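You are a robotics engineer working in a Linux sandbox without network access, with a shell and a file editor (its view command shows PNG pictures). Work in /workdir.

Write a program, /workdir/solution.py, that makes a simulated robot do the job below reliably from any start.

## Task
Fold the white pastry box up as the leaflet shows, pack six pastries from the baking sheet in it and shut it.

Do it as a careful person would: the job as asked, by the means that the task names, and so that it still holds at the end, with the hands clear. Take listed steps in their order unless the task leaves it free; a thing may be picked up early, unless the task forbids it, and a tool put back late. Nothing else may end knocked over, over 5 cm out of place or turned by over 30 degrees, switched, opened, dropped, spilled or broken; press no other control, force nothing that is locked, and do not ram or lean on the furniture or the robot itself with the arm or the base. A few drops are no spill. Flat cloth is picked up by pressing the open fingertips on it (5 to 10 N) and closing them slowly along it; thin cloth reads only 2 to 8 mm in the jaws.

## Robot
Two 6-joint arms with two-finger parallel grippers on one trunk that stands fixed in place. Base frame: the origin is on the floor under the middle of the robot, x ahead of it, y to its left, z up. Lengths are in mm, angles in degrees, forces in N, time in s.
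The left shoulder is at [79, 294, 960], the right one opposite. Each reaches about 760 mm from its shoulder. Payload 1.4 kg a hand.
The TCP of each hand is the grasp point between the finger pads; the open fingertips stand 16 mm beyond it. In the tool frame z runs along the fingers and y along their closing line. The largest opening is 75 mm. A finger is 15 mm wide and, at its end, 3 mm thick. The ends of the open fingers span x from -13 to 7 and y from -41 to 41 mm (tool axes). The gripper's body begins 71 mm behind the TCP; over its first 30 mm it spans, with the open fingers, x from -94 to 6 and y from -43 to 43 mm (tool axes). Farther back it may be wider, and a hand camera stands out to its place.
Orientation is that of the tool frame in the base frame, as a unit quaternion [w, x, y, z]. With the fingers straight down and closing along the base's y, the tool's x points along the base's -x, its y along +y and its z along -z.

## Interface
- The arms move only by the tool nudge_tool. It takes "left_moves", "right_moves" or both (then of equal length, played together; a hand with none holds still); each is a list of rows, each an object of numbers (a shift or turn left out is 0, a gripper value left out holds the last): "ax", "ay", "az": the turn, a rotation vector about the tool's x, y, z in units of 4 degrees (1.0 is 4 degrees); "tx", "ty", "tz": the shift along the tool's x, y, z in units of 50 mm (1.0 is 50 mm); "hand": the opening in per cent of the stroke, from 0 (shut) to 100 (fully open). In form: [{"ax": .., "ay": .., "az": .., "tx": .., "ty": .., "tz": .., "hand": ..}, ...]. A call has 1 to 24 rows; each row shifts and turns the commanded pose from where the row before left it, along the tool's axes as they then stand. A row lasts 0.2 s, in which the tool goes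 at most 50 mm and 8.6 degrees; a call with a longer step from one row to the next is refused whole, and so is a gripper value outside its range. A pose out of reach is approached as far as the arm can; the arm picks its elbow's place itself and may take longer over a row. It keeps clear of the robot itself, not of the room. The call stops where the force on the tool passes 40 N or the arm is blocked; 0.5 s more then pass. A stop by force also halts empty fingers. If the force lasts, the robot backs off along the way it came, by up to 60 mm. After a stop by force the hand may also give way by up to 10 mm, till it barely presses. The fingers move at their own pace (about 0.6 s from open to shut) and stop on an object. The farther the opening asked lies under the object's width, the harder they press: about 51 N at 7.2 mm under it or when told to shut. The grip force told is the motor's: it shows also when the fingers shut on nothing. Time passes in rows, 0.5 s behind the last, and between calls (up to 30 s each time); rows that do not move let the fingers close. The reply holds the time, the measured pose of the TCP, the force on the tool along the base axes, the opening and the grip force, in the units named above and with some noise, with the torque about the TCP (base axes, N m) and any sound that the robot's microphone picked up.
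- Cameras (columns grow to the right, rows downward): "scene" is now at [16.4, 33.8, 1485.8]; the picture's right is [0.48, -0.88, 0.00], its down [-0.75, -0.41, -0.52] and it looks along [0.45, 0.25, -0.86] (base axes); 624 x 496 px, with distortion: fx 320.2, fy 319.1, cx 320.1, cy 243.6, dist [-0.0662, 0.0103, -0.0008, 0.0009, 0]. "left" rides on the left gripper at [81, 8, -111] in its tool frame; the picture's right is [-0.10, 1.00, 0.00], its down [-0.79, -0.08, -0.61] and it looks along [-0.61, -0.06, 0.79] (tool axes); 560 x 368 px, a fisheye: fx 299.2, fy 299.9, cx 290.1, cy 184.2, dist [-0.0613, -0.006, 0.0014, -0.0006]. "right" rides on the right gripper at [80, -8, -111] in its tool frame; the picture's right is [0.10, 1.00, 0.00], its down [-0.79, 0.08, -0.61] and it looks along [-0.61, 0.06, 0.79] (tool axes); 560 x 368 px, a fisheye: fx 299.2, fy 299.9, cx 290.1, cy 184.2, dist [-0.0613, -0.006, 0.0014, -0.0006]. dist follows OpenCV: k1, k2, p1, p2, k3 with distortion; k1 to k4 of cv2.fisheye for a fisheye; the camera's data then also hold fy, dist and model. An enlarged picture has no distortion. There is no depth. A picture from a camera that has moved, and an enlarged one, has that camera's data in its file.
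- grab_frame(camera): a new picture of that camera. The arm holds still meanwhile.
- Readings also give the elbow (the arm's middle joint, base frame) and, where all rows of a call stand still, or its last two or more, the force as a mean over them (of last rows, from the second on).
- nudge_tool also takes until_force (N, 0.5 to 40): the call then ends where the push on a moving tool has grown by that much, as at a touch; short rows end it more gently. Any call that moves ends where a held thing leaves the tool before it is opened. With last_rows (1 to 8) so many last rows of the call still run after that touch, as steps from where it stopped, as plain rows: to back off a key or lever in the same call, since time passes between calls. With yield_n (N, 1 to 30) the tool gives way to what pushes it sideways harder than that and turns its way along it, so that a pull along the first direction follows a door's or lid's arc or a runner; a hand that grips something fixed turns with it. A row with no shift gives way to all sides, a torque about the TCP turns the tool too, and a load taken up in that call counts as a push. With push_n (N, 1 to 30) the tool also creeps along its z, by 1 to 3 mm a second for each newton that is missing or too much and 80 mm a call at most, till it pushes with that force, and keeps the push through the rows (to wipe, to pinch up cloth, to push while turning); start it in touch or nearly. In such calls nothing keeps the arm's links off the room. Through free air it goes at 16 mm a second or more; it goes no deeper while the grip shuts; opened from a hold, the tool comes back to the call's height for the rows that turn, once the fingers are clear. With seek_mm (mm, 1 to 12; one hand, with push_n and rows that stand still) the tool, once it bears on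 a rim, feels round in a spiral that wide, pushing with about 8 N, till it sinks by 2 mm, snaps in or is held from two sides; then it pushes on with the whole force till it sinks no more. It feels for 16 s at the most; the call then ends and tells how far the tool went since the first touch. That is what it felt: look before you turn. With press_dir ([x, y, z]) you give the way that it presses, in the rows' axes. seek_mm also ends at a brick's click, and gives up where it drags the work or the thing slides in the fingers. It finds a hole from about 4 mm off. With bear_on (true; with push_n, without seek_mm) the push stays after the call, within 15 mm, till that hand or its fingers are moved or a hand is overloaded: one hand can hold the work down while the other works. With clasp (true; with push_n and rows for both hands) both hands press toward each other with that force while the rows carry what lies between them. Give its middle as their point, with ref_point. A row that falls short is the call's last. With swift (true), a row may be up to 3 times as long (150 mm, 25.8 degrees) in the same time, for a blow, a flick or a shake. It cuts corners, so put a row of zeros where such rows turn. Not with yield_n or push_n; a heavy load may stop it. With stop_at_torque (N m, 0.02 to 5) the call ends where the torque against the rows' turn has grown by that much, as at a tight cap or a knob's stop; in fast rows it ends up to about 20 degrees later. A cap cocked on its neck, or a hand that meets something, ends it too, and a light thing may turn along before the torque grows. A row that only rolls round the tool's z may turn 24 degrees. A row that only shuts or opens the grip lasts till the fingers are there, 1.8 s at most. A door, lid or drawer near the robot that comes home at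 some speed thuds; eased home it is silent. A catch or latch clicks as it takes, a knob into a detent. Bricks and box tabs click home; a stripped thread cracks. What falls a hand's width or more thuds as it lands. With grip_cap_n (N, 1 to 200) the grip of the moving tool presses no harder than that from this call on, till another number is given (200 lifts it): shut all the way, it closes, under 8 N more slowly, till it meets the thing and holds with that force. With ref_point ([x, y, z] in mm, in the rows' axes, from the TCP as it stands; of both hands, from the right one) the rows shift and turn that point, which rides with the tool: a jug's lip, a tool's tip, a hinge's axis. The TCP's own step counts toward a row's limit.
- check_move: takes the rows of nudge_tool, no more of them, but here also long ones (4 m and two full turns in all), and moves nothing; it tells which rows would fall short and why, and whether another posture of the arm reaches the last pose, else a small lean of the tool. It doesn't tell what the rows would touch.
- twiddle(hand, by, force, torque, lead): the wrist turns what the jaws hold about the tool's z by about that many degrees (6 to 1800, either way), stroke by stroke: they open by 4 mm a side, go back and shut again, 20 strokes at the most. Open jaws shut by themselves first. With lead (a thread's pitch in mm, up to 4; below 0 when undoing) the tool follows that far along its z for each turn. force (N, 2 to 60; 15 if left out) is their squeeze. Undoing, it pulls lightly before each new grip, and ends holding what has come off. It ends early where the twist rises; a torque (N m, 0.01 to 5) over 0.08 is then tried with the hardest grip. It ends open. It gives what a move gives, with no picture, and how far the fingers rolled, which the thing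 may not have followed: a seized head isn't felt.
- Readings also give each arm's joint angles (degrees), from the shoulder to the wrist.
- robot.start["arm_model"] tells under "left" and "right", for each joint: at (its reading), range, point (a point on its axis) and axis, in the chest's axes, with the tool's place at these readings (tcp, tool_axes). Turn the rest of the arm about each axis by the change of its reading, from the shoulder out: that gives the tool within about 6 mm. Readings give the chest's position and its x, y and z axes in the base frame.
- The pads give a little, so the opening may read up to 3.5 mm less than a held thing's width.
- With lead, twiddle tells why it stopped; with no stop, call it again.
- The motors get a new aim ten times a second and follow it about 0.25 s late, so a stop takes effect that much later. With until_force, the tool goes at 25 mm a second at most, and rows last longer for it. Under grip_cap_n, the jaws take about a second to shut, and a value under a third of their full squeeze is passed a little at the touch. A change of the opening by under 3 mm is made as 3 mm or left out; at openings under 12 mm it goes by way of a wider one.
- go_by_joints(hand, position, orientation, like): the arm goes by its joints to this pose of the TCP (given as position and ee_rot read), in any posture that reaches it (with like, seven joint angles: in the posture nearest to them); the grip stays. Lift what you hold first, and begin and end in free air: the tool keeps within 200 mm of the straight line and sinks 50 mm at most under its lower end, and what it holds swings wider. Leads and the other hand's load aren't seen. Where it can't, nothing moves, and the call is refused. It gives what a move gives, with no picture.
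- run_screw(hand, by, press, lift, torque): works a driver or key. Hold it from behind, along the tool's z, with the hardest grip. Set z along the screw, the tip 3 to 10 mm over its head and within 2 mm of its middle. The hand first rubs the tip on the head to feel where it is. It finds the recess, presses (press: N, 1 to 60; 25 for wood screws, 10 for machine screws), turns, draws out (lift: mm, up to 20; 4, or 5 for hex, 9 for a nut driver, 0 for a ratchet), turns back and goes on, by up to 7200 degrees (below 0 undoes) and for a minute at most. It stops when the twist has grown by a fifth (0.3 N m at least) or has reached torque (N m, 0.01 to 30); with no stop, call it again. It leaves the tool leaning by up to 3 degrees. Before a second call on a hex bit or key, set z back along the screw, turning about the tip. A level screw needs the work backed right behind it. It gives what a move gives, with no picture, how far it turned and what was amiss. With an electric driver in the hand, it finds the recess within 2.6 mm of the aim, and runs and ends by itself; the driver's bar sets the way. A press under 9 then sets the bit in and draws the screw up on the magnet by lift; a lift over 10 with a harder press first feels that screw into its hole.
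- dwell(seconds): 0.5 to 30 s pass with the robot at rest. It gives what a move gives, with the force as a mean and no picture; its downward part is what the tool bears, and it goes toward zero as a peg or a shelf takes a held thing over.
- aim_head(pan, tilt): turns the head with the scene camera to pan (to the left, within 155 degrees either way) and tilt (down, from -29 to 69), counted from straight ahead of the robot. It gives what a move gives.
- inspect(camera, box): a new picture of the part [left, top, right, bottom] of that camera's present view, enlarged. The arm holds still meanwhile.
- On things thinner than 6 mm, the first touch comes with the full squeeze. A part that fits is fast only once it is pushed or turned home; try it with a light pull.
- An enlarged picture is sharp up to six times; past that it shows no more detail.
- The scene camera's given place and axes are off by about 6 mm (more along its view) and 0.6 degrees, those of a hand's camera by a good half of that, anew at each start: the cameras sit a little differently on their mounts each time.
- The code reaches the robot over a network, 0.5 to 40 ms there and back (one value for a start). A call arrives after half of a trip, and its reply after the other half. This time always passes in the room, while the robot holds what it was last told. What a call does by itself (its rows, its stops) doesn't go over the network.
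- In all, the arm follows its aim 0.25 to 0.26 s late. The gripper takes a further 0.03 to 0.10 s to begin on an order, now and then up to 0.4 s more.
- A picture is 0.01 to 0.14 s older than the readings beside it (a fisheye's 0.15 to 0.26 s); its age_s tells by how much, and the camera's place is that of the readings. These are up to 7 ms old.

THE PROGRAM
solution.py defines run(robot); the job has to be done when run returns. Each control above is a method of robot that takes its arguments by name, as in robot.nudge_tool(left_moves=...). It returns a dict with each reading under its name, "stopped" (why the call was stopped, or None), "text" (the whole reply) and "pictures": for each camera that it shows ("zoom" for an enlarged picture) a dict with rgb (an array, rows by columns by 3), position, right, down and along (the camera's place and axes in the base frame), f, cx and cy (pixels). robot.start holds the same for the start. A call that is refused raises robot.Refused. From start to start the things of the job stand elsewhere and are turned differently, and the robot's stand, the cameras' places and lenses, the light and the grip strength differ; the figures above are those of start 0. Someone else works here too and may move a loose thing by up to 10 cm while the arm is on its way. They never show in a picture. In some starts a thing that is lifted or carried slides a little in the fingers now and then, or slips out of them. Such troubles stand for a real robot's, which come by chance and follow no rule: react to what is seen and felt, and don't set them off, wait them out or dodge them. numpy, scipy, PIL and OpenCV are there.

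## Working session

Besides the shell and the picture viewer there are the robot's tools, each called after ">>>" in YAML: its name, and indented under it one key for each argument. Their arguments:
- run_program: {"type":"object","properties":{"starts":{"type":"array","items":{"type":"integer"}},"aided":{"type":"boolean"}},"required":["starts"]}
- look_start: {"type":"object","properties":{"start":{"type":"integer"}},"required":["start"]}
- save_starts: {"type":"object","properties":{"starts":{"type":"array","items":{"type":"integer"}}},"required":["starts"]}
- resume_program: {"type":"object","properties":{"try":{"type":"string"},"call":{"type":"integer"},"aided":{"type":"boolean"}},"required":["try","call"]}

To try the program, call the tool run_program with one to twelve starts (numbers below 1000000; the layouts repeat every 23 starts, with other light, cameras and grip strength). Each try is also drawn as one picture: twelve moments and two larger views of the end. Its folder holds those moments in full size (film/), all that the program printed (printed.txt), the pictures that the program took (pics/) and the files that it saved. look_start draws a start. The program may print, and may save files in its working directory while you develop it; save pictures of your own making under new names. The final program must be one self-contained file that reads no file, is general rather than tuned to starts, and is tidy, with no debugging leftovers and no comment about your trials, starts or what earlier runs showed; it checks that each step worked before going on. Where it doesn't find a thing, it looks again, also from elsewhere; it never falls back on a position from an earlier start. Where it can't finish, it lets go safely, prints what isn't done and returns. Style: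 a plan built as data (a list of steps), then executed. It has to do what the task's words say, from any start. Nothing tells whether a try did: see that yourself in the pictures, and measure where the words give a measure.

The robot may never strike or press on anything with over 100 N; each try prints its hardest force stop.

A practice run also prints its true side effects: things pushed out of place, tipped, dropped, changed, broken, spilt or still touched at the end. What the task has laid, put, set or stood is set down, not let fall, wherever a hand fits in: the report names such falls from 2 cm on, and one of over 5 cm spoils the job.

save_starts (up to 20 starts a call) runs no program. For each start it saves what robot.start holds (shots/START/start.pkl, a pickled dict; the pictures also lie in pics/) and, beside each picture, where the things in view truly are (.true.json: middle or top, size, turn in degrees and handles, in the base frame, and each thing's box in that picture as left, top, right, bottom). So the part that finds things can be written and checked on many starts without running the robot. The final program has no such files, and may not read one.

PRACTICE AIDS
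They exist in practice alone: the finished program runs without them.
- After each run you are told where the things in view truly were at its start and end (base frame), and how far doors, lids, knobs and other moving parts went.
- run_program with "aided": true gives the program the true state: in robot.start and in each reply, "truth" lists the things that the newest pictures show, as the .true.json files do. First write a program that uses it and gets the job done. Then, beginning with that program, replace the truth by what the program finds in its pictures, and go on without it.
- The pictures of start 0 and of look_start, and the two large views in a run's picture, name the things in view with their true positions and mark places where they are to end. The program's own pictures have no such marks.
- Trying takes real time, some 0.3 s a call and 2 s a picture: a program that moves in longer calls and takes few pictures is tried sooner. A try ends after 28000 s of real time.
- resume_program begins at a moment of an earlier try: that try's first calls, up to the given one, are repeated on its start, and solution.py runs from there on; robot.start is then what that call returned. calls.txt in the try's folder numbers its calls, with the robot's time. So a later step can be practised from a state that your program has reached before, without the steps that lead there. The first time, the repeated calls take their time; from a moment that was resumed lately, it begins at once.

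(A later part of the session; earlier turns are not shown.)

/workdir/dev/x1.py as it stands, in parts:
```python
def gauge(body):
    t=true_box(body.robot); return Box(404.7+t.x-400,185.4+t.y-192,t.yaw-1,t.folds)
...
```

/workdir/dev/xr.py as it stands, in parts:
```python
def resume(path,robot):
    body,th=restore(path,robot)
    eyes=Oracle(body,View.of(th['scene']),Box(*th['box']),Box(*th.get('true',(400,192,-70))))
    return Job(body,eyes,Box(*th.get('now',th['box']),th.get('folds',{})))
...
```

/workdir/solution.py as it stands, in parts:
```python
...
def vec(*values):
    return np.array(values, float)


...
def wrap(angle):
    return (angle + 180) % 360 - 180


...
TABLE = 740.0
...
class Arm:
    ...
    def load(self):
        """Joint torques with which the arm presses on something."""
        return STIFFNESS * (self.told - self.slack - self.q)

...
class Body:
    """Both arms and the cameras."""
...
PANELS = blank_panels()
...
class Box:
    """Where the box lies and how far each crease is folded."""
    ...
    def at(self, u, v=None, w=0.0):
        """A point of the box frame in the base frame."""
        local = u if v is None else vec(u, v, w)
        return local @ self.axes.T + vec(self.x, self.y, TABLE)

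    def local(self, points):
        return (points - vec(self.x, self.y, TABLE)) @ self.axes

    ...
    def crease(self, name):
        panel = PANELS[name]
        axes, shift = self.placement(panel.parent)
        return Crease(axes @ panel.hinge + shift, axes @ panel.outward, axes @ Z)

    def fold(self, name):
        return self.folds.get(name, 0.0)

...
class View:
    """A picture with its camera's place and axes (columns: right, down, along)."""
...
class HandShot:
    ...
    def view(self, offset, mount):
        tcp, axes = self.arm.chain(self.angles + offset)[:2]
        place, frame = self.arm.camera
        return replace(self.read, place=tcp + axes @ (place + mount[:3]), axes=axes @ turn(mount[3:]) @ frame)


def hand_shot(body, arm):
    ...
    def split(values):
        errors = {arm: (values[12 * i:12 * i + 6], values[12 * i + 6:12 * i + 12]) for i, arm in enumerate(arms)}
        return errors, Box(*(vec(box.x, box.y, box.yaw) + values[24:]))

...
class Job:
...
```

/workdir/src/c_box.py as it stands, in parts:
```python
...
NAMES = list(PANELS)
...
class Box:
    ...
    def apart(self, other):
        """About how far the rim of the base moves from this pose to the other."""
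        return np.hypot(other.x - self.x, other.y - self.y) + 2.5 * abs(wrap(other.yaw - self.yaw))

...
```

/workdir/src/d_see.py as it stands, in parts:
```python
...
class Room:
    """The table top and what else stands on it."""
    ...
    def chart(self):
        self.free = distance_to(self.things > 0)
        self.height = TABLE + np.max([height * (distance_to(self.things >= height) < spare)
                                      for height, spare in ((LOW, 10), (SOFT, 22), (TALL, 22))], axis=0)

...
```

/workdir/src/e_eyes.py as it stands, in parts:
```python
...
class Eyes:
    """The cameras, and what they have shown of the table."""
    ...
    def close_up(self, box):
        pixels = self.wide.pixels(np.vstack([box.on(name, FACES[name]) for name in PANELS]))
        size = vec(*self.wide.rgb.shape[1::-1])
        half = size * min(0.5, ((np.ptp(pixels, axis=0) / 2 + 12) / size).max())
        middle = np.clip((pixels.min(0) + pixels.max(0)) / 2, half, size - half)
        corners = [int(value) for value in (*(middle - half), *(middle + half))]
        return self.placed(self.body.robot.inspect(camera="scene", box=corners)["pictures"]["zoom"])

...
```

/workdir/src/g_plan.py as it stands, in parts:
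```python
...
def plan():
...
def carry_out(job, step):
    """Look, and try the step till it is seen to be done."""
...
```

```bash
        side = arm.best([1, -1], lambda way: [aim(way, angle).back(35)] + roll(way, angle, to)[::2] + [aim(way, to)])
        entry = replace(aim(side, angle, 26), point=self.box.on(name, spot))
        path = arm.swing_to(entry.back(35), self.body.things) + roll(side, angle, to)
        self.hold(self.right, [(u, v) for v in (-140, -155) for u in (0, -45, 45, -80, 80)], path)
        self.body.travel({arm: entry.back(35)})
        self.doubt(name, angle - 10, 120)
        self.doubt(PANELS[name].parent, 78, 100)
        self.pinch(entry, aim(side, angle))
        self.body.go(arm, *roll(side, angle, to), pace=20)
        log('    bent', to, arm.miss(), turn_of(arm.pose()[1] @ arm.aim.axes.T))  #D
        self.body.wait(10)
        self.body.go(arm, *roll(side, to, rest), pace=20)
        self.release(aim(side, rest), 24, 35)
        self.expect({name: rest - 3})
        self.body.park(arm)
        self.unpress(self.right)

    def tip_up(self, name, to, seconds, push=7):
        """Hold the box by a side and tip it onto its flat front or back wall, so that the table folds that wall."""
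        arm, box, crease = self.left, self.box, self.box.crease(name)

        def grasp(option):
            slant, wall = option
            way = np.sign(box.crease(wall).axis @ crease.out)
            side = 1 if Grasp(wall, WALL_HEIGHT, 1).aim(box, UPRIGHT).axes[:, 0] @ crease.out < 0 else -1
            return Grasp(wall, WALL_HEIGHT, side, way * 20.7, way * slant, 25)

        def tipped(option, angle, force=push):
            return grasp(option).aim(box, UPRIGHT).turned(crease.origin, -crease.axis * angle, force=-Z * force)

        def aims(option):
            entry = replace(grasp(option).entry(box, UPRIGHT), gap=26)
            return [entry.back(40), entry, tipped(option, 0, 0)] + [tipped(option, angle) for angle in np.linspace(0, to, 7)]

        option = arm.best(product((38, 42, 34), SIDES[:1]), aims)
        over, entry, held, *path = aims(option)
        log('  tip', option)  #D
        self.approach({arm: above(over, TABLE + 90)})
        self.body.go(arm, over)
        self.doubt(name, box.fold(name) - 5, 0.8 * to)
        self.doubt(option[1], 78, 100)
        self.pinch(entry, held, grip=200)
        self.body.go(arm, *path, pace=14)
        self.body.wait(seconds)
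        down = ((0.82, 5), (0.66, 3), (0.44, 0), (0.22, 0), (0, 0))
        self.body.go(arm, *[tipped(option, share * to, force) for share, force in down], pace=14)
        self.release(held, 30, 40)
        self.expect({name: 0.56 * to if seconds > 5 else 0.36 * to})

    def roll_over(self):
        """Push the inner wall over with one fingertip, squeeze it against the front wall and press its tabs home."""
        arm, box = self.right, self.box
        crease, now = box.crease("front wall"), [box.fold(name) for name in ROLLED]
        stages = [(75, 3, 2, 15, 1.5), (88, 10, 8, 15, 3.5), (89, 25, 13, 17, 5), (90, 44, 13, 20, 6), (90, 62, 15, 23, 7.5),
                  (90, 80, 18, 23, 10), (90, 92, 26, 20, 12), (90, 94, 42, 16, 11), (90, 92, 62, 8, 6), (90, 90, 90, 0, 2)]
        stages = [(*now, 15, 0)] + [(*np.maximum(stage[:3], now), *stage[3:]) for stage in stages]

        def aim(option, front, top, inner, tilt, force):
            lean, u, side = option
            folded = box.folded(dict(zip(ROLLED, (front, top, inner))))
            point, way = folded.on("inner wall", (u, -153, 0)), crease.way(front + top + inner + 90)
            axes = turn(-crease.axis * tilt) @ turn(box.axes[:, 1] * lean) @ frame(-Z, -side * crease.out)
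            gap = 62 if top < 85 else (CARD / 2 + (crease.origin - point) @ crease.out) / np.cos(np.radians(tilt)) + 8 * (inner < 30)
            return Aim(point, axes, gap, finger(side, gap) + X * (6 if axes[2, 0] < 0 else -5), force * (way if top < 70 else -Z))

        def aims(option):
            path = [aim(option, *stage) for stage in stages]
            near = path[0].shifted(-22 * crease.way(sum(now) + 90) * vec(1, 1, 0.3))
            return [near.shifted(Z * 50), near] + path

        option = arm.best(product((-20, -30, -40), (0, -25, -55), (1, -1)), lambda option: aims(option)[::2],
                          things=box.cloud(*ROLLED, "left front ear", "right front ear"))
        log('  roll', option)  #D
        path = aims(option)
        self.hold(self.left, [(u, 35) for u in (0, 30, -30)], path, 18, (12, 20))
        self.body.travel({arm: path[0]})
        self.doubts = {**self.doubts, "front wall": (40, 100), "wall top": (-3, 105), "inner wall": (-3, 115)}
        self.body.go(arm, *path[1:3], pace=15, grip_cap_n=25)
        gain = 1.0
        for aim in path[3:]:
            self.body.insist(arm, replace(aim, force=aim.force * gain), pace=8)
            log('    gain', gain, 'miss', arm.miss() @ box.axes, 'F', arm.push() @ box.axes, 'gap', arm.gap, aim.gap, spy(self, 'fw wt iw'))  #D
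            if aim.gap == 62:
                gain = np.clip(0.5 * gain + 0.5 * (arm.push() @ unit(aim.force)) / np.linalg.norm(aim.force), 0.6, 1.8)
        self.body.insist(arm, replace(arm.aim, gap=0), rest=3, grip_cap_n=200)
        log('    squeezed', arm.gap, spy(self, 'fw wt iw'))  #D
        pressing = replace(arm.here(), force=-Z * 20)
        for grip in (25, 14, 10):
            self.body.insist(arm, pressing, rest=3, grip_cap_n=grip, pace=12)
            log('    pressed', grip, arm.gap, arm.miss(), spy(self, 'fw wt iw'))  #D
            if "click" in self.body.reply["text"]:
                break
        self.body.insist(arm, pressing.idle(), pace=12)
        self.body.go(arm, *[replace(pressing.idle(), gap=30)] * 3, pressing.idle().back(60, gap=30))
        self.expect(ROLLED)
        self.body.park(arm)
        self.unpress(self.left)

    def bend_flap(self, name, to, moment):
        """Pinch a flap of the raised lid, lay the lid on the table and bend the flap well over."""
        arm, box, rest = self.left, self.box, self.kept * to
        flat = box.folded({"back wall": 0, "lid": 0})
        folds = [fold for fold in (25, 36) if fold > box.fold(name) - 5] or [box.fold(name)]
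        grasp = self.take([name], FLAP_LENGTH, folds, lambda grasp: [grasp.aim(flat, fold, 8, moment) for fold in (60, min(to, 105), to - 7)],
                          12, flat.cloud(name, "lid"))
        start, raised = self.box.fold(name), box.fold("back wall")
        self.doubt(name, box.fold(name) - 10, rest + 25)
        self.doubt("back wall", raised - 12, raised + 8)
        self.body.go(arm, *[grasp.aim(flat.folded({"back wall": raised * (1 - share)}), start + (70 - start) * share, 6 * share, moment * share)
                            for share in (0.33, 0.67, 1)], pace=20, grip_cap_n=200)
        self.box = flat.folded({name: 70})
        self.swing(grasp, to, 8, moment)
        log('    bent', to, arm.miss() @ box.axes, arm.push() @ box.axes)  #D
        self.body.wait(10)
        self.swing(grasp, rest + 3, 2)
        self.box = box
        self.expect({name: rest})
        self.release(grasp.aim(self.box, rest))

    def move_pastry(self, source, target):
        """Take the pastry at one place and set it down at the other, with either hand."""
        others = [place for place in self.pastries if np.linalg.norm(place - source) > 1]
        rim = np.array([PASTRY_RADIUS * vec(np.cos(a), np.sin(a), 0) + Z * z for a in np.arange(12) * np.pi / 6 for z in (0, 9)])
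        things = np.vstack([self.box.cloud()] + [place + rim for place in others])

        def aim(arm, point, lean, swing, gap):
            """The fingers close across the way they lean, their lower corners just over the pastry's foot."""
            axes = downward(arm.bearing(point) + swing, lean)
            at = vec(-1, 0, 10)
            corner = (TIP + X * 6 - at) @ axes[2]
            return Aim(point + Z * (3.5 - PASTRY_HEIGHT / 2 - corner), axes, gap, at)

        def picking(arm, point, lean, swing):
            down = aim(arm, point, lean, swing, 68)
            return [down.back(60), down, down.shifted(Z * 47)]

        def placing(arm, lean, swing):
            down = aim(arm, target + Z * 2, lean, swing, 50)
            return [down.shifted(Z * 46), down, down.back(55)]

        def ways(arm, lean):
            swings = (0, 20, -20, 40, -40, 65, -65)
            return (arm.best(swings, lambda swing: picking(arm, source, lean, swing), things=things),
                    arm.best(swings, lambda swing: placing(arm, lean, swing), things=things))

        choices = []
        for lean, arm in product((15, 24, 32, 40), (self.right, self.left)):
            trial = copy(arm)
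            with suppress(OutOfReach):
                choices.append((ways(trial, lean), trial.tightest, arm, lean))
                if trial.tightest > 8:
                    break
        if not choices:
            raise OutOfReach("no hand reaches both the pastry and its place in the box")
        (swing, turned), margin, arm, lean = max(choices, key=lambda choice: choice[1])
        arm.tightest = margin
        log('  pastry', arm.name, lean, swing, turned, margin, source, self.box.local(target))  #D
        self.approach({arm: picking(arm, source, lean, swing)[0]})
        self.body.go(arm, arm.aim, rest=1)
        source = self.eyes.pastry_near(arm, source)
        _, down, up = picking(arm, source, lean, swing)
        drift = self.body.guide(arm, down.back(28), np.zeros(3), np.eye(3), 1, 20)
        drift = self.body.guide(arm, down, drift, np.eye(3))
        log('    at', source, arm.miss() - drift * 0, drift)  #D
        self.body.go(arm, down.shifted(drift, gap=0), rest=3, grip_cap_n=PASTRY_GRIP)
        log('    grip', arm.gap, self.body.reply[arm.name + '_gripper_force'])  #D
        if not self.body.grips(arm, 28, 52):
            raise Failed("the fingers missed the pastry")
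        self.body.go(arm, up.shifted(drift, gap=0), pace=15)
        over, down, away = (replace(aim, gap=0) for aim in placing(arm, lean, turned))
        self.body.travel({arm: over})
        try:
            self.check_unmoved()
        except Failed:
            self.body.travel({arm: replace(up, gap=0)})
            self.body.go(arm, up.shifted(-Z * 44, gap=0), pace=12)
            raise
        drift = self.body.guide(arm, over, np.zeros(3), np.eye(3))
        self.body.go(arm, down.shifted(drift), pace=10)
        gap = min(arm.gap + 11, 56)
        log('    set', arm.gap, arm.miss() + drift, arm.push())  #D
        self.body.go(arm, down.shifted(drift, gap=gap), rest=3)
        self.body.go(arm, away.shifted(drift, gap=gap), pace=15)

    def lid_tool(self, tilt, lean):
        """Tool axes that close across the lid's crease, the fingers pointing back by tilt and to the left by lean."""
        crease = self.box.crease("back wall")
        return turn(crease.axis * tilt) @ turn(crease.out * lean) @ frame(-Z, crease.out)

    def raise_lid(self):
        """Swing the lid over by its flap with one fingertip while the other hand holds the front wall."""
        left, right, box = self.left, self.right, self.box
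        crease, flap = box.crease("back wall"), box.fold("lid flap")
        back, plane, now = crease.out, np.array([crease.out, Z]), (box.fold("back wall"), box.fold("lid"))
        stages = [(28, 3, 28), (44, 7, 28), (60, 10, 28), (76, 11, 28), (88, 14, 32), (90, 28, 38), (90, 43, 44), (90, 57, 46)]
        stages = [(wall, max(lid, now[1]), tilt) for wall, lid, tilt in stages if wall > min(now[0] + 4, 87)]

        def clamp(option):
            aim = Aim(box.at(option[1], -73.3, 28), self.lid_tool(0, option[0]), 26)
            return [aim.back(45), aim]

        def lift(wall, lid, tilt):
            shape = box.folded({"back wall": wall, "lid": lid, "lid flap": flap + 2})
            point, normal = shape.on("lid flap", (70, 278, 0)), shape.crease("lid flap").way(flap + 92)
            lever = cross(crease.axis, point - shape.crease("lid" if wall > 80 else "back wall").origin) @ normal
            return Aim(point, self.lid_tool(-tilt, min(0, 1.2 * (tilt - 38))), 0, TIP - Y * 2, normal * 160 / lever)

        over, held = clamp(right.best(product((-35, -25, -45), (-60, -40, -78)), clamp, things=box.on("left side", FACES["left side"])))
        first = lift(*now, 28)
        near = first.idle().shifted(-18 * unit(first.force))
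        left.best([near], lambda near: [near] + [lift(*stage) for stage in stages])
        self.approach({right: above(over, TABLE + 100), left: left.over(near.shifted(back * 10), near.point[2] + 45)})
        self.doubts = {**self.doubts, "back wall": (now[0] - 5, 98), "lid": (now[1] - 5, 100), "lid flap": (flap - 15, 100)}
        self.body.go(right, over, held, pace=20)
        self.body.go(right, replace(held, gap=0), rest=1, grip_cap_n=40)
        self.body.go(right, replace(held, gap=0, force=-4 * Z), pace=10)
        drift = self.body.guide(left, near, np.zeros(3), plane, pace=20)
        for stage in stages:
            drift = self.body.guide(left, lift(*stage), drift, plane, 1 + 2 * (stage == stages[-1]))
            log('    raised', vec(*stage), left.miss() @ box.axes, spy(self, 'bw l lf'))  #D
            if stage[0] == 88:
                away = held.back(20).shifted(Z * 12)
                self.body.go(right, held, held, held, away, away.shifted(Z * 20 - back * 90))
        self.expect({"back wall": 90, "lid": 57})

    def tuck(self):
        """Take the lid over with one fingertip and push its flap in with the other, while the left hand backs the box."""
        left, right, box = self.left, self.right, self.box
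        hinge, back = box.crease("lid"), box.axes[:, 1]
        bending = [(63, 44, 38, 0), (66, 42, 27, 0), (66, 29, 27, 0.4), (66, 19, 27, 1), (66, 9, 27, 2.6),
                   (67, -7, 27, 7.5), (73, -6, 25, 8), (79, -5, 24, 8)]

        def astride(option, lid, ahead, depth, push=0.0, down=1.2):
            """The front fingertip is that far ahead of the lid's edge and under its face; the rear one lies on the lid."""
            lean, u = option
            point = box.folded({"lid": lid}).on("lid", (u, 263 + ahead, depth))
            axes = self.lid_tool(np.degrees(np.arcsin(depth / STROKE)) + lid - 90, lean)
            weight = down * hinge.way(lid + 90)
            return Aim(point, axes, STROKE, finger(-1, STROKE) + X * 5, weight - push * hinge.way(lid), cross(STROKE * axes[:, 1] / 1000, weight))

        def taking(option, lid, down=0.0):
            return astride(option, lid, 15, 64, 0, down)

        def aims(option):
            return [taking(option, 57).shifted(Z * 25 - back * 25), taking(option, 57), astride(option, 91, 2, -4, 0, 12)] + [
                astride(option, *stage) for stage in bending]

        def backing(tilt, force):
            axes = turn(-hinge.axis * tilt) @ frame(-Z, cross(-Z, back))
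            return Aim(box.at(option[1], 78, 33), axes, 50, TIP - X * 4, -force * (back + 0.3 * Z))

        def backs(tilt):
            return [backing(tilt, 0).shifted(Z * 70 + back * 30), backing(tilt, 0).shifted(back * 20), backing(tilt, 16)]

        option = right.best(product((-25, -30, -35, -40), (-50, -40)), aims)
        stop = left.best([42, 35, 50], backs, aims(option)[1:])
        log('  tuck', option, stop, right.margin(aims(option)))  #D
        lid = self.lid_angle(57)
        self.body.travel({right: aims(option)[0]})
        drift = self.body.guide(right, taking(option, lid - 4), np.zeros(3), np.array([back, Z]))
        self.body.go(right, taking(option, lid + 1).shifted(drift), pace=8)
        self.body.move({right: [taking(option, lid + 1, 1.2).shifted(drift)], left: [left.aim.idle().shifted(Z * 10)]}, pace=6)
        self.body.go(left, left.aim.shifted(Z * 30 + back * 60), pace=20)
        log('    handed', spy(self, 'bw l lf'))  #D
        self.body.travel({left: backs(stop)[0]})
        self.body.go(left, backs(stop)[1], backing(stop, 0.5), pace=15)
        lower = 0.0
        for stage in bending:
            aim, way = astride(option, *stage), hinge.way(stage[0] + 90)
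            self.body.persist({right: [aim.shifted(drift - lower * way)], left: [backing(stop, max(0.5, aim.force @ back))]},
                              pace=1.3 if 0.5 < stage[3] < 3 else 8, grip_cap_n=200)
            miss = right.pose(aim.at)[0] + lower * way - aim.point
            drift = drift - 0.7 * (miss - (miss @ hinge.axis) * hinge.axis if stage[3] < 1 else (miss @ way) * way)
            log('    bend', vec(*stage), 'miss', vec(miss @ hinge.way(stage[0]), miss @ way), 'F', right.push() @ box.axes, spy(self, 'bw l lf'))  #D
            if stage == bending[0]:
                lower = (hinge.origin - right.pose(finger(1, STROKE) + X * 5)[0]) @ hinge.way(self.lid_angle(stage[0]) + 90) - CARD / 2
                lower = np.clip(lower, -4, 7)
                log('    lower', lower)  #D
        drift = drift - lower * way
        self.body.persist({right: [astride(option, 80, 0, 23, 0, 2).shifted(drift)], left: [backing(stop, 0.5)]}, pace=8)
        for stage in ((82, 2, 7, 0, 2), (86, 2, 2, 0, 4), (90, 2, -3, 0, 8)):
            self.body.insist(right, astride(option, *stage).shifted(drift), pace=6)
            log('    home', stage[0], right.push() @ box.axes, spy(self, 'bw l lf'))  #D
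        self.body.insist(left, backing(stop, 4), pace=8)
        self.body.wait(10)
        self.body.insist(left, backing(stop, 0), pace=8)
        self.body.go(left, *backs(stop)[1::-1], pace=15)
        self.expect({"back wall": 88, "lid": 94, "lid flap": 85})
        self.unpress(right)

    def lid_angle(self, expected):
        shape = self.box.folded({"back wall": 90, "lid": expected})
        seen = self.eyes.glance(shape, {"lid": (expected - 12, expected + 12), "lid flap": (45, 85)})
        return expected if seen is None else seen.fold("lid") + seen.fold("back wall") - 90
EOF
python3 - <<'EOF'
s=open('/workdir/src/b_arm.py').read()
a=s.index('    def insist(self'); b=s.index('    def guide(self')
s=s[:a]+'''    def persist(self, paths, **options):
        """Move on although the card gives way between the fingers or holds a hand back."""
        for _ in range(3):
            with suppress(Stopped):
                return self.move(paths, **options)
            log("  persist", self.reply["stopped"])  #D

    def insist(self, arm, aim, **options):
        self.persist({arm: [aim]}, **options)

'''+s[b:]
open('/workdir/src/b_arm.py','w').write(s)
s=open('/workdir/src/d_see.py').read()
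s=s.replace('''    def search(self, view, box, turns, radius):''','''    def leeway(self, box, poses):
        """How far the box would stay from the other things and from falling off the table at each pose (x, y, yaw)."""
        rim = box.local(np.vstack([box.on(name, lifted(edge_samples(panel.outline, 14)[0], 0)) for name, panel in PANELS.items()]))
        poses = np.asarray(poses, float)
        spots = (rim[:, 0] + 1j * rim[:, 1]) * np.exp(1j * np.radians(poses[:, 2:])) + poses[:, :1] + 1j * poses[:, 1:2]
        return np.minimum(lookup(self.free, np.dstack([spots.real, spots.imag])).min(1), lookup(self.inside, poses) - 45)

    def route(self, box, goal):
        """Poses in short steps that lead the box to the goal, by a detour where that keeps it off the other things."""
        def leg(first, last):
            count = 1 + int(first.apart(last) / 30)
            return [first.toward(last, share) for share in np.arange(1, count + 1) / count]

        def cost(poses):
            leeway = self.leeway(box, [(pose.x, pose.y, pose.yaw) for pose in poses])
            return sum(a.apart(b) for a, b in zip([box] + poses, poses)) + 12 * np.maximum(16 - leeway, 0).sum()

        half = box.toward(goal, 0.5).yaw
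        detours = [replace(box, x=x, y=y, yaw=yaw) for x, y, yaw in
                   product((370, 420, 470), range(150, 451, 60), (box.yaw, half, goal.yaw, half + 180))]
        return min([leg(box, goal)] + [leg(box, via) + leg(via, goal) for via in detours], key=cost)

    def search(self, view, box, turns, radius):''')
open('/workdir/src/d_see.py','w').write(s)
s=open('/workdir/src/f_hands.py').read()
s=s.replace('''        self.pastries = []

    def look''','''        self.pastries = []
        self.kept = 0.585           # the share of a long bend that a crease keeps

    def look''').replace('''UPRIGHT = 89
''','''UPRIGHT = 89
PASTRY_GRIP = 4
''')
open('/workdir/src/f_hands.py','w').write(s)
EOF
cat > src/g_plan.py <<'EOF'


# ---------------------------------------------------------------- the job

PLACES = [(u, v) for v in (36, -24) for u in (58, 0, -58)]


class Job(Hands):
    """The steps of the job. Each is one attempt, made on the state that the last look gave."""

    def __init__(self, body, eyes):
        super().__init__(body, eyes)
        self.bends = {}             # how far each crease was last bent
        self.calibrated = False

    def find_blank(self):
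        self.body.park(*self.body.arms)
        self.box = self.eyes.calibrate(self.eyes.survey())
        self.calibrated = True

    def prise_either(self):
        margins = {name: self.rehearse(Job.lever, (name,), self.box) for name in SIDES}
        self.lever(max(SIDES, key=lambda name: min(margins[name], 6) + (self.box.fold(name) > 5) + margins[name] / 100))

    def overbend(self, name, rest, most):
        """How far to bend the crease for it to come to rest at that angle."""
        if name in self.bends and self.box.fold(name) > 0.45 * self.bends[name]:
            to = self.bends[name] * rest / self.box.fold(name)
        else:
            to = rest / self.kept
        self.bends = {**self.bends, name: min(to, most)}
        return self.bends[name]

    def fold_side(self, name):
        first = next((side for side in SIDES if side in self.bends and self.box.fold(side) > 55), None)
        if first:
            self.kept = np.clip(self.box.fold(first) / self.bends[first], 0.45, 0.75)
        self.bend_side(name, self.overbend(name, UPRIGHT if first else 77, 165))

    def fold_ear(self, name):
        self.bend_ear(name, self.overbend(name, 88, 165))

    def fold_flap(self, name, rest, moment):
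        self.bend_flap(name, self.overbend(name, rest, 165), moment)

    def packed(self):
        """The pastries that lie well inside the box."""
        return [place for place in self.pastries if (np.abs(self.box.local(place)[:2] - (0, 8)) < (73, 46)).all()]

    def pack_one(self):
        packed = self.packed()
        loose = [place for place in self.pastries if not any(place is other for other in packed)]
        if not loose:
            raise Failed("no further pastry is to be seen")
        source = min(loose, key=lambda place: np.linalg.norm(self.box.local(place)))
        spots = [(u + du, v + dv) for u, v in PLACES for du, dv in sorted(product((0, -5, 5, -10, 10), (0, -5, 5)), key=np.linalg.norm)]
        targets = [self.box.at(u, v, CARD + PASTRY_HEIGHT / 2) for u, v in spots]
        target = max(targets, key=lambda spot: min([np.linalg.norm((spot - place)[:2]) for place in packed] + [51]))
        self.move_pastry(source, target)

    def shut(self):
        self.raise_lid()
        self.tuck()

    def rehearse(self, action, arguments, box):
        """The least margin that the action would have with the box at that pose; below 0 where it cannot be done."""
        job = copy(self)
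        job.body, job.eyes = Rehearsal(self.body), Foresight(self.eyes.room)
        job.left, job.right = job.body.arms
        job.pastries = [box.at(self.box.local(place)) if np.abs(self.box.local(place)).max() < 100 else place for place in self.pastries]
        job.box = box
        job.expect({})
        try:
            action(job, *arguments)
        except OutOfReach:
            return -1.0
        return min(arm.tightest for arm in job.body.arms)

    def pose_for(self, step):
        """The pose nearest to the step's station that is clear of the other things and lets the hands do the step."""
        station, box = replace(step.station, folds=self.box.folds), self.box
        poses = [station.moved(change) for change in product(range(-45, 46, 15), range(-75, 121, 15), step.turns)]
        leeways = self.eyes.room.leeway(box, [(pose.x, pose.y, pose.yaw) for pose in poses])
        ranked = sorted([(station.apart(pose) + 6 * max(22 - leeway, 0), pose) for pose, leeway in zip(poses, leeways) if leeway > 6]
                        + [(station.apart(box) - step.slack, box)], key=lambda item: item[0])
        tried = []
        for _, pose in ranked:
            if pose is box or all(pose.apart(other) > 28 for _, other in tried if other is not box):
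                tried.append((self.rehearse(step.action, step.arguments, pose) + 3 * (pose is box), pose))
                if tried[-1][0] >= step.margin or len(tried) >= 25:
                    break
        margin, pose = max(tried, key=lambda item: item[0])
        log('  pose', vec(pose.x, pose.y, pose.yaw), 'here' if pose is box else '', 'margin', margin, 'of', len(tried))  #D
        if margin < 2.1:
            raise OutOfReach("there is no place for the box at which the hands can do this")
        return pose

    def attempt(self, step):
        for _ in range(6 if step.station else 0):
            pose = self.pose_for(step)
            if pose is self.box:
                break
            self.carry_toward(pose)
            self.look()
        step.action(self, *step.arguments)


@dataclass
class Step:
    text: str
    done: callable              # tells from the job's last look whether the step is done
    action: callable
    arguments: tuple = ()
    station: Box = None         # about where the box has to lie for it
    slack: float = 35           # how far off the box may be left
    turns: tuple = (0, -8, 8, -16, 16)
    margin: float = 7
    tries: int = 5


def stands(name, least):
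    return lambda job: job.box.fold(name) >= least


def plan():
    across, along = Box(400, 290, -92), Box(395, 250, -3)
    steps = [Step("find the flat blank", lambda job: job.calibrated, Job.find_blank, tries=4),
             Step("prise a side up", lambda job: max(map(job.box.fold, SIDES)) >= PRISED, Job.prise_either, tries=10)]
    for name in SIDES:
        steps += [Step(f"prise the {name} up", stands(name, PRISED), Job.lever, (name,), across, 60, tries=10)]
    for name in SIDES:
        steps += [Step(f"fold the {name} up", stands(name, 86), Job.fold_side, (name,), across, 45, tries=6)]
    for name in ("right back ear", "right front ear", "left back ear", "left front ear"):
        steps += [Step(f"fold the {name} in", stands(name, 81), Job.fold_ear, (name,), along, 60)]
    return steps + [
        Step("fold the front wall up", stands("front wall", 42), Job.tip_up, ("front wall", 91, 10), Box(420, 300, 0), turns=(0, -6, 6)),
        Step("roll the inner wall in till its tabs click", lambda job: sum(map(job.box.fold, ROLLED)) > 250, Job.roll_over, (),
             Box(420, 250, 15), 20),
        Step("raise the back wall and the lid", stands("back wall", 12), Job.tip_up, ("back wall", 48, 1), Box(420, 270, -7), turns=(0, -6, 6)),
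        Step("fold the lid's flap in", stands("lid flap", 52), Job.fold_flap, ("lid flap", 59, 0.36), Box(460, 245, 15)),
        Step("fold the lid's right wing in", stands("right lid wing", 87), Job.fold_flap, ("right lid wing", 92, 0.25), Box(380, 350, -90),
             turns=(0, -10, 10, -20, -30)),
        Step("fold the lid's left wing in", stands("left lid wing", 87), Job.fold_flap, ("left lid wing", 92, 0.25), Box(380, 250, -90),
             turns=(0, -10, 10, 20, 30)),
        Step("stand the back wall up", stands("back wall", 38), Job.tip_up, ("back wall", 91, 10), Box(420, 270, -7), turns=(0, -6, 6)),
        Step("pack six pastries", lambda job: len(job.packed()) >= 6, Job.pack_one, (), Box(385, 170, 15), 130, tries=16),
        Step("shut the lid", lambda job: job.box.fold("back wall") + job.box.fold("lid") > 176, Job.shut, (), Box(425, 240, 27), 15,
             margin=4),
    ]


def carry_out(job, step):
    """Look, and try the step till it is seen to be done."""
    seen = True
    for _ in range(step.tries):
        if seen and step.done(job):
            return True
        try:
            if seen:
                job.attempt(step)
        except Failed as reason:
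            print(f"{step.text}: {reason}")
            log('FAILED', step.text, reason)  #D
            job.let_go()
        try:
            if job.calibrated:
                job.look()
            seen = True
        except Failed as reason:
            print(f"{step.text}: {reason}")
            log('BLIND', step.text, reason)  #D
            seen = False
    return seen and step.done(job)


def run(robot):
    body = Body(robot)
    job, steps = Job(body, Eyes(body)), plan()
    for number, step in enumerate(steps):
        if not carry_out(job, step):
            print("Not done: " + "; ".join(later.text for later in steps[number:]))
            return
    print("The box is folded, packed and shut.")
EOF
```

```text
(no output)
```

```bash
cd /workdir; cp dev/devlib.py old/devlib1.py; cat > dev/devlib.py <<'EOF'

# ---- development helpers
import pickle, os, json, time, sys, types, traceback
DRY=os.getcwd().startswith('/tmp/dry')
np.set_printoptions(precision=1,suppress=True,linewidth=220)
_m=types.ModuleType('sol'); sys.modules['sol']=_m
for _k,_v in list(globals().items()):
    if isinstance(_v,type) and _k in 'Aim Arm Body Box Crease View Room Eyes Job Hands Grasp Fit HandShot'.split(): _v.__module__='sol'; setattr(_m,_k,_v)
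G=types.SimpleNamespace(quiet=0,robot=None,gauge=None,help=False,stop=None,spy=True,t0=time.time(),job=None)
def r1(x): return round(float(x),1) if isinstance(x,(float,np.floating)) else x
def log(*a):
    if not G.quiet:
        with open('log.txt','a') as f: f.write(' '.join(str(r1(x)) for x in a).replace('np.float64','').replace('np.int64','')+'\n')
short=lambda k:''.join(w[0] for w in k.split())
def records(d,name='looks.pkl'):
    with open(d+'/'+name,'rb') as f:
        while True:
            try: r=pickle.load(f)
            except EOFError: return
            r['lens']['rgb']=cv2.imdecode(r.pop('png'),1); yield r
class Counted:
    def __init__(s,robot,n=0): s._r=robot; s.n=n; s.start=robot.start; s.Refused=robot.Refused; s.truth={}; s.pastries=[]; s.note(robot.start); s.t=robot.start['time_s']
    def note(s,r):
        s.fresh={}
        for t in r.get('truth') or []:
            n=t['name']; n=n[17:] if n.startswith('white pastry box ') else n
            s.truth[n]=t; s.fresh[n]=t
        s.seen=[t for t in r.get('truth') or [] if t['name']=='pastry']
    def __getattr__(s,k):
        f=getattr(s._r,k)
        def g(**kw):
            s.n+=1; r=f(**kw); s.t=r.get('time_s',s.t)
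            if r.get('pictures'): s.note(r)
            return r
        return g
def exact_box(things):
    t=things['white pastry box']; v=vec(t['centre'][0],t['centre'][1],t['yaw']); folds={k:h['now'] for k,h in things.items() if 'now' in h and k in PANELS}
    def res(p):
        b=Box(*p,folds); r=[*(p-v)]
        for k,h in G.robot.fresh.items():
            if k in PANELS and 'pivot' in h and PANELS[k].parent=='base': r+=list((np.array(h['pivot'])-b.crease(k).origin)[:2])
        return r
    return Box(*least_squares(res,v).x,folds)
def aided(): return not DRY and 'white pastry box' in G.robot.truth
def true_box():
    t=exact_box(G.robot.truth); cal,true=G.gauge; p=cal.at(true.local(vec(t.x,t.y,TABLE)))
    return Box(p[0],p[1],wrap(t.yaw+cal.yaw-true.yaw),t.folds)
def true_pastries(): return [G.gauge[0].at(G.gauge[1].local(np.array(t['centre']))) for t in G.robot.seen]
def keep(eyes,view,kind,**k):
    with open('looks.pkl','ab') as f:
        pickle.dump(dict(n=G.robot.n,kind=kind,lens={a:b for a,b in view.lens.items() if a!='rgb'},png=cv2.imencode('.png',view.rgb)[1],place=view.place,axes=view.axes,hidden=cv2.imencode('.png',view.hidden)[1],
            room=(cv2.imencode('.png',np.minimum(eyes.room.inside,255).astype(np.uint8))[1],cv2.imencode('.png',eyes.room.things.astype(np.uint8))[1],eyes.room.tint,eyes.room.red,eyes.room.light),
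            truth=true_box() if aided() and G.gauge else None,fresh=list(G.robot.fresh),pastries=true_pastries() if aided() and G.gauge else None,**k),f)
def unkeep(r):
    room=Room.__new__(Room); i,t,room.tint,room.red,room.light=r['room']; room.inside=cv2.imdecode(i,0).astype(float); room.things=cv2.imdecode(t,0).astype(float); room.chart()
    eyes=Eyes(None); eyes.room=room
    return eyes,View(r['lens'],r['place'],r['axes'],cv2.imdecode(r['hidden'],0))
def spy(job,names):
    if G.quiet or not G.spy or not aided(): return ''
    v=job.eyes.close_up(job.box); keep(job.eyes,v,'spy',prior=job.box); t=true_box(); f=G.robot.fresh
    return ' '.join(f"{short(k)}{'' if k in f else '?'}={t.fold(k):.0f}" for k in PANELS if short(k) in names.split())+(f" tilt {f['white pastry box']['tilt']}" if f.get('white pastry box',{}).get('tilt') else '')
def _wrap(cls,name):
    def deco(f):
        old=getattr(cls,name); setattr(cls,name,lambda s,*a,**k:f(old,s,*a,**k))
    return deco
@_wrap(Job,'rehearse')
def _(old,s,*a):
    G.quiet+=1
    try: return old(s,*a)
    finally: G.quiet-=1
@_wrap(Eyes,'close_up')
def _(old,s,box): G.zoom=old(s,box); return G.zoom
@_wrap(Eyes,'calibrate')
def _(old,s,box):
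    b=old(s,box)
    if aided(): G.gauge=(b,exact_box(G.robot.truth)); log('  gauge',vec(b.x-G.gauge[1].x,b.y-G.gauge[1].y,wrap(b.yaw-G.gauge[1].yaw)))
    log(f'[{G.robot.n} {G.robot.t:.0f}s] blank',vec(b.x,b.y,b.yaw)); return b
@_wrap(Eyes,'hand_shot')
def _(old,s,arm):
    shot=old(s,arm)
    if not DRY: keep(s,shot.view(arm.offset,arm.mount),'hand')
    return shot
@_wrap(Eyes,'find')
def _(old,s,box,doubts):
    try: b=old(s,box,doubts)
    except Failed:
        if not(G.help and aided()): keep(s,G.zoom,'find',prior=box,doubts=doubts,got=None); raise
        b=None
    keep(s,s.wide,'wide',prior=box); keep(s,G.zoom,'find',prior=box,doubts=doubts,got=b)
    line=f'[{G.robot.n} {G.robot.t:.0f}s] q{s.quality[0]}/{s.quality[1]}'
    if b: line+=f' {vec(b.x,b.y,b.yaw)} '+' '.join(f'{short(k)}={b.fold(k):.0f}' for k in NAMES if k in doubts or abs(b.fold(k)-box.fold(k))>3)
    if aided():
        t=true_box(); bad=b is None
        if b:
            e={k:b.fold(k)-t.fold(k) for k in G.robot.fresh if k in PANELS}; bad=b.apart(t)>8 or any(abs(v)>(12 if k in ROLLED else 6) for k,v in e.items())
            line+=f' | err {vec(b.x-t.x,b.y-t.y,wrap(b.yaw-t.yaw))} '+' '.join(f'{short(k)}{v:+.0f}' for k,v in e.items() if abs(v)>2.5)
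        if bad: line+=' WRONG '+' '.join(f'{short(k)}={v:.0f}' for k,v in t.folds.items() if abs(v)>2)
        if bad and G.help: b=replace(t,folds={k:v for k,v in t.folds.items() if abs(v)>1})
    log(line); return b
@_wrap(Eyes,'glance')
def _(old,s,box,doubts):
    b=old(s,box,doubts); keep(s,G.zoom,'glance',prior=box,doubts=doubts,got=b); t=true_box() if aided() else None
    if b is None or 'lid' in doubts: log('  glance',s.quality,b and vec(b.x-box.x,b.y-box.y,b.yaw-box.yaw,b.fold('back wall'),b.fold('lid')),'true',t and vec(t.x-box.x,t.y-box.y,wrap(t.yaw-box.yaw),t.fold('back wall'),t.fold('lid')))
    if G.help and t:
        if 'lid' in doubts: s.hand_shot(s.body.right)
        return t if t.apart(box)<9 else None
    return b
@_wrap(Eyes,'pastry_near')
def _(old,s,arm,place):
    p=old(s,arm,place); t=min(true_pastries(),key=lambda t:np.linalg.norm(t-p),default=None) if aided() else None
    log('    hand sees',(p-place)[:2],'' if t is None else ('true',t-place)); return p
def checkpoint(job,number):
    b=job.body; r,rep,w=b.robot,b.reply,job.eyes.wide; b.robot=None; b.reply={'text':'','stopped':None}
    pickle.dump((job,G.gauge,r.n,r.truth),open(f'ck_{number}.pkl','wb')); b.robot,b.reply=r,rep
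def run(robot,resume=None):
    G.robot=robot=Counted(robot); first=0; steps=plan()
    if resume:
        job,G.gauge,robot.n,robot.truth=pickle.load(open(resume,'rb')); job.body.robot=robot; job.body.reply=robot.start; first=int(resume.split('_')[-1][:-4])
    else: body=Body(robot); job=Job(body,Eyes(body))
    G.job=job
    try:
        for number,step in list(enumerate(steps))[first:G.stop]:
            if not DRY: checkpoint(job,number)
            log(f'== {number} {step.text} (call {robot.n})')
            if not carry_out(job,step): log('NOT DONE',step.text); print('Not done:',step.text); break
        else: log('ALL DONE'); print('all done')
    except Exception: log(traceback.format_exc()); raise
    log(f'end {robot.t:.0f}s real {time.time()-G.t0:.0f}s')
EOF
cat > dev/fake.py <<'EOF'
import pickle,numpy as np,json,sys,os,time,glob
from scipy.spatial.transform import Rotation as Ro
from scipy.spatial import cKDTree
EOF
python3 - <<'EOF'
import subprocess
old=subprocess.run('cat /workdir/old/fake1.py 2>/dev/null',shell=True,capture_output=True,text=True).stdout
print(len(old))
EOF
ls runs/059_start5; grep -c "class Fake" runs/*/solution.py | grep -v ":0" | head -2; ls dev/__pycache__
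```

```text
0
calls.txt
data.pkl
film
film.png
log.txt
pics
printed.txt
solution.py
start.pklls: cannot access 'dev/__pycache__': No such file or directory
```

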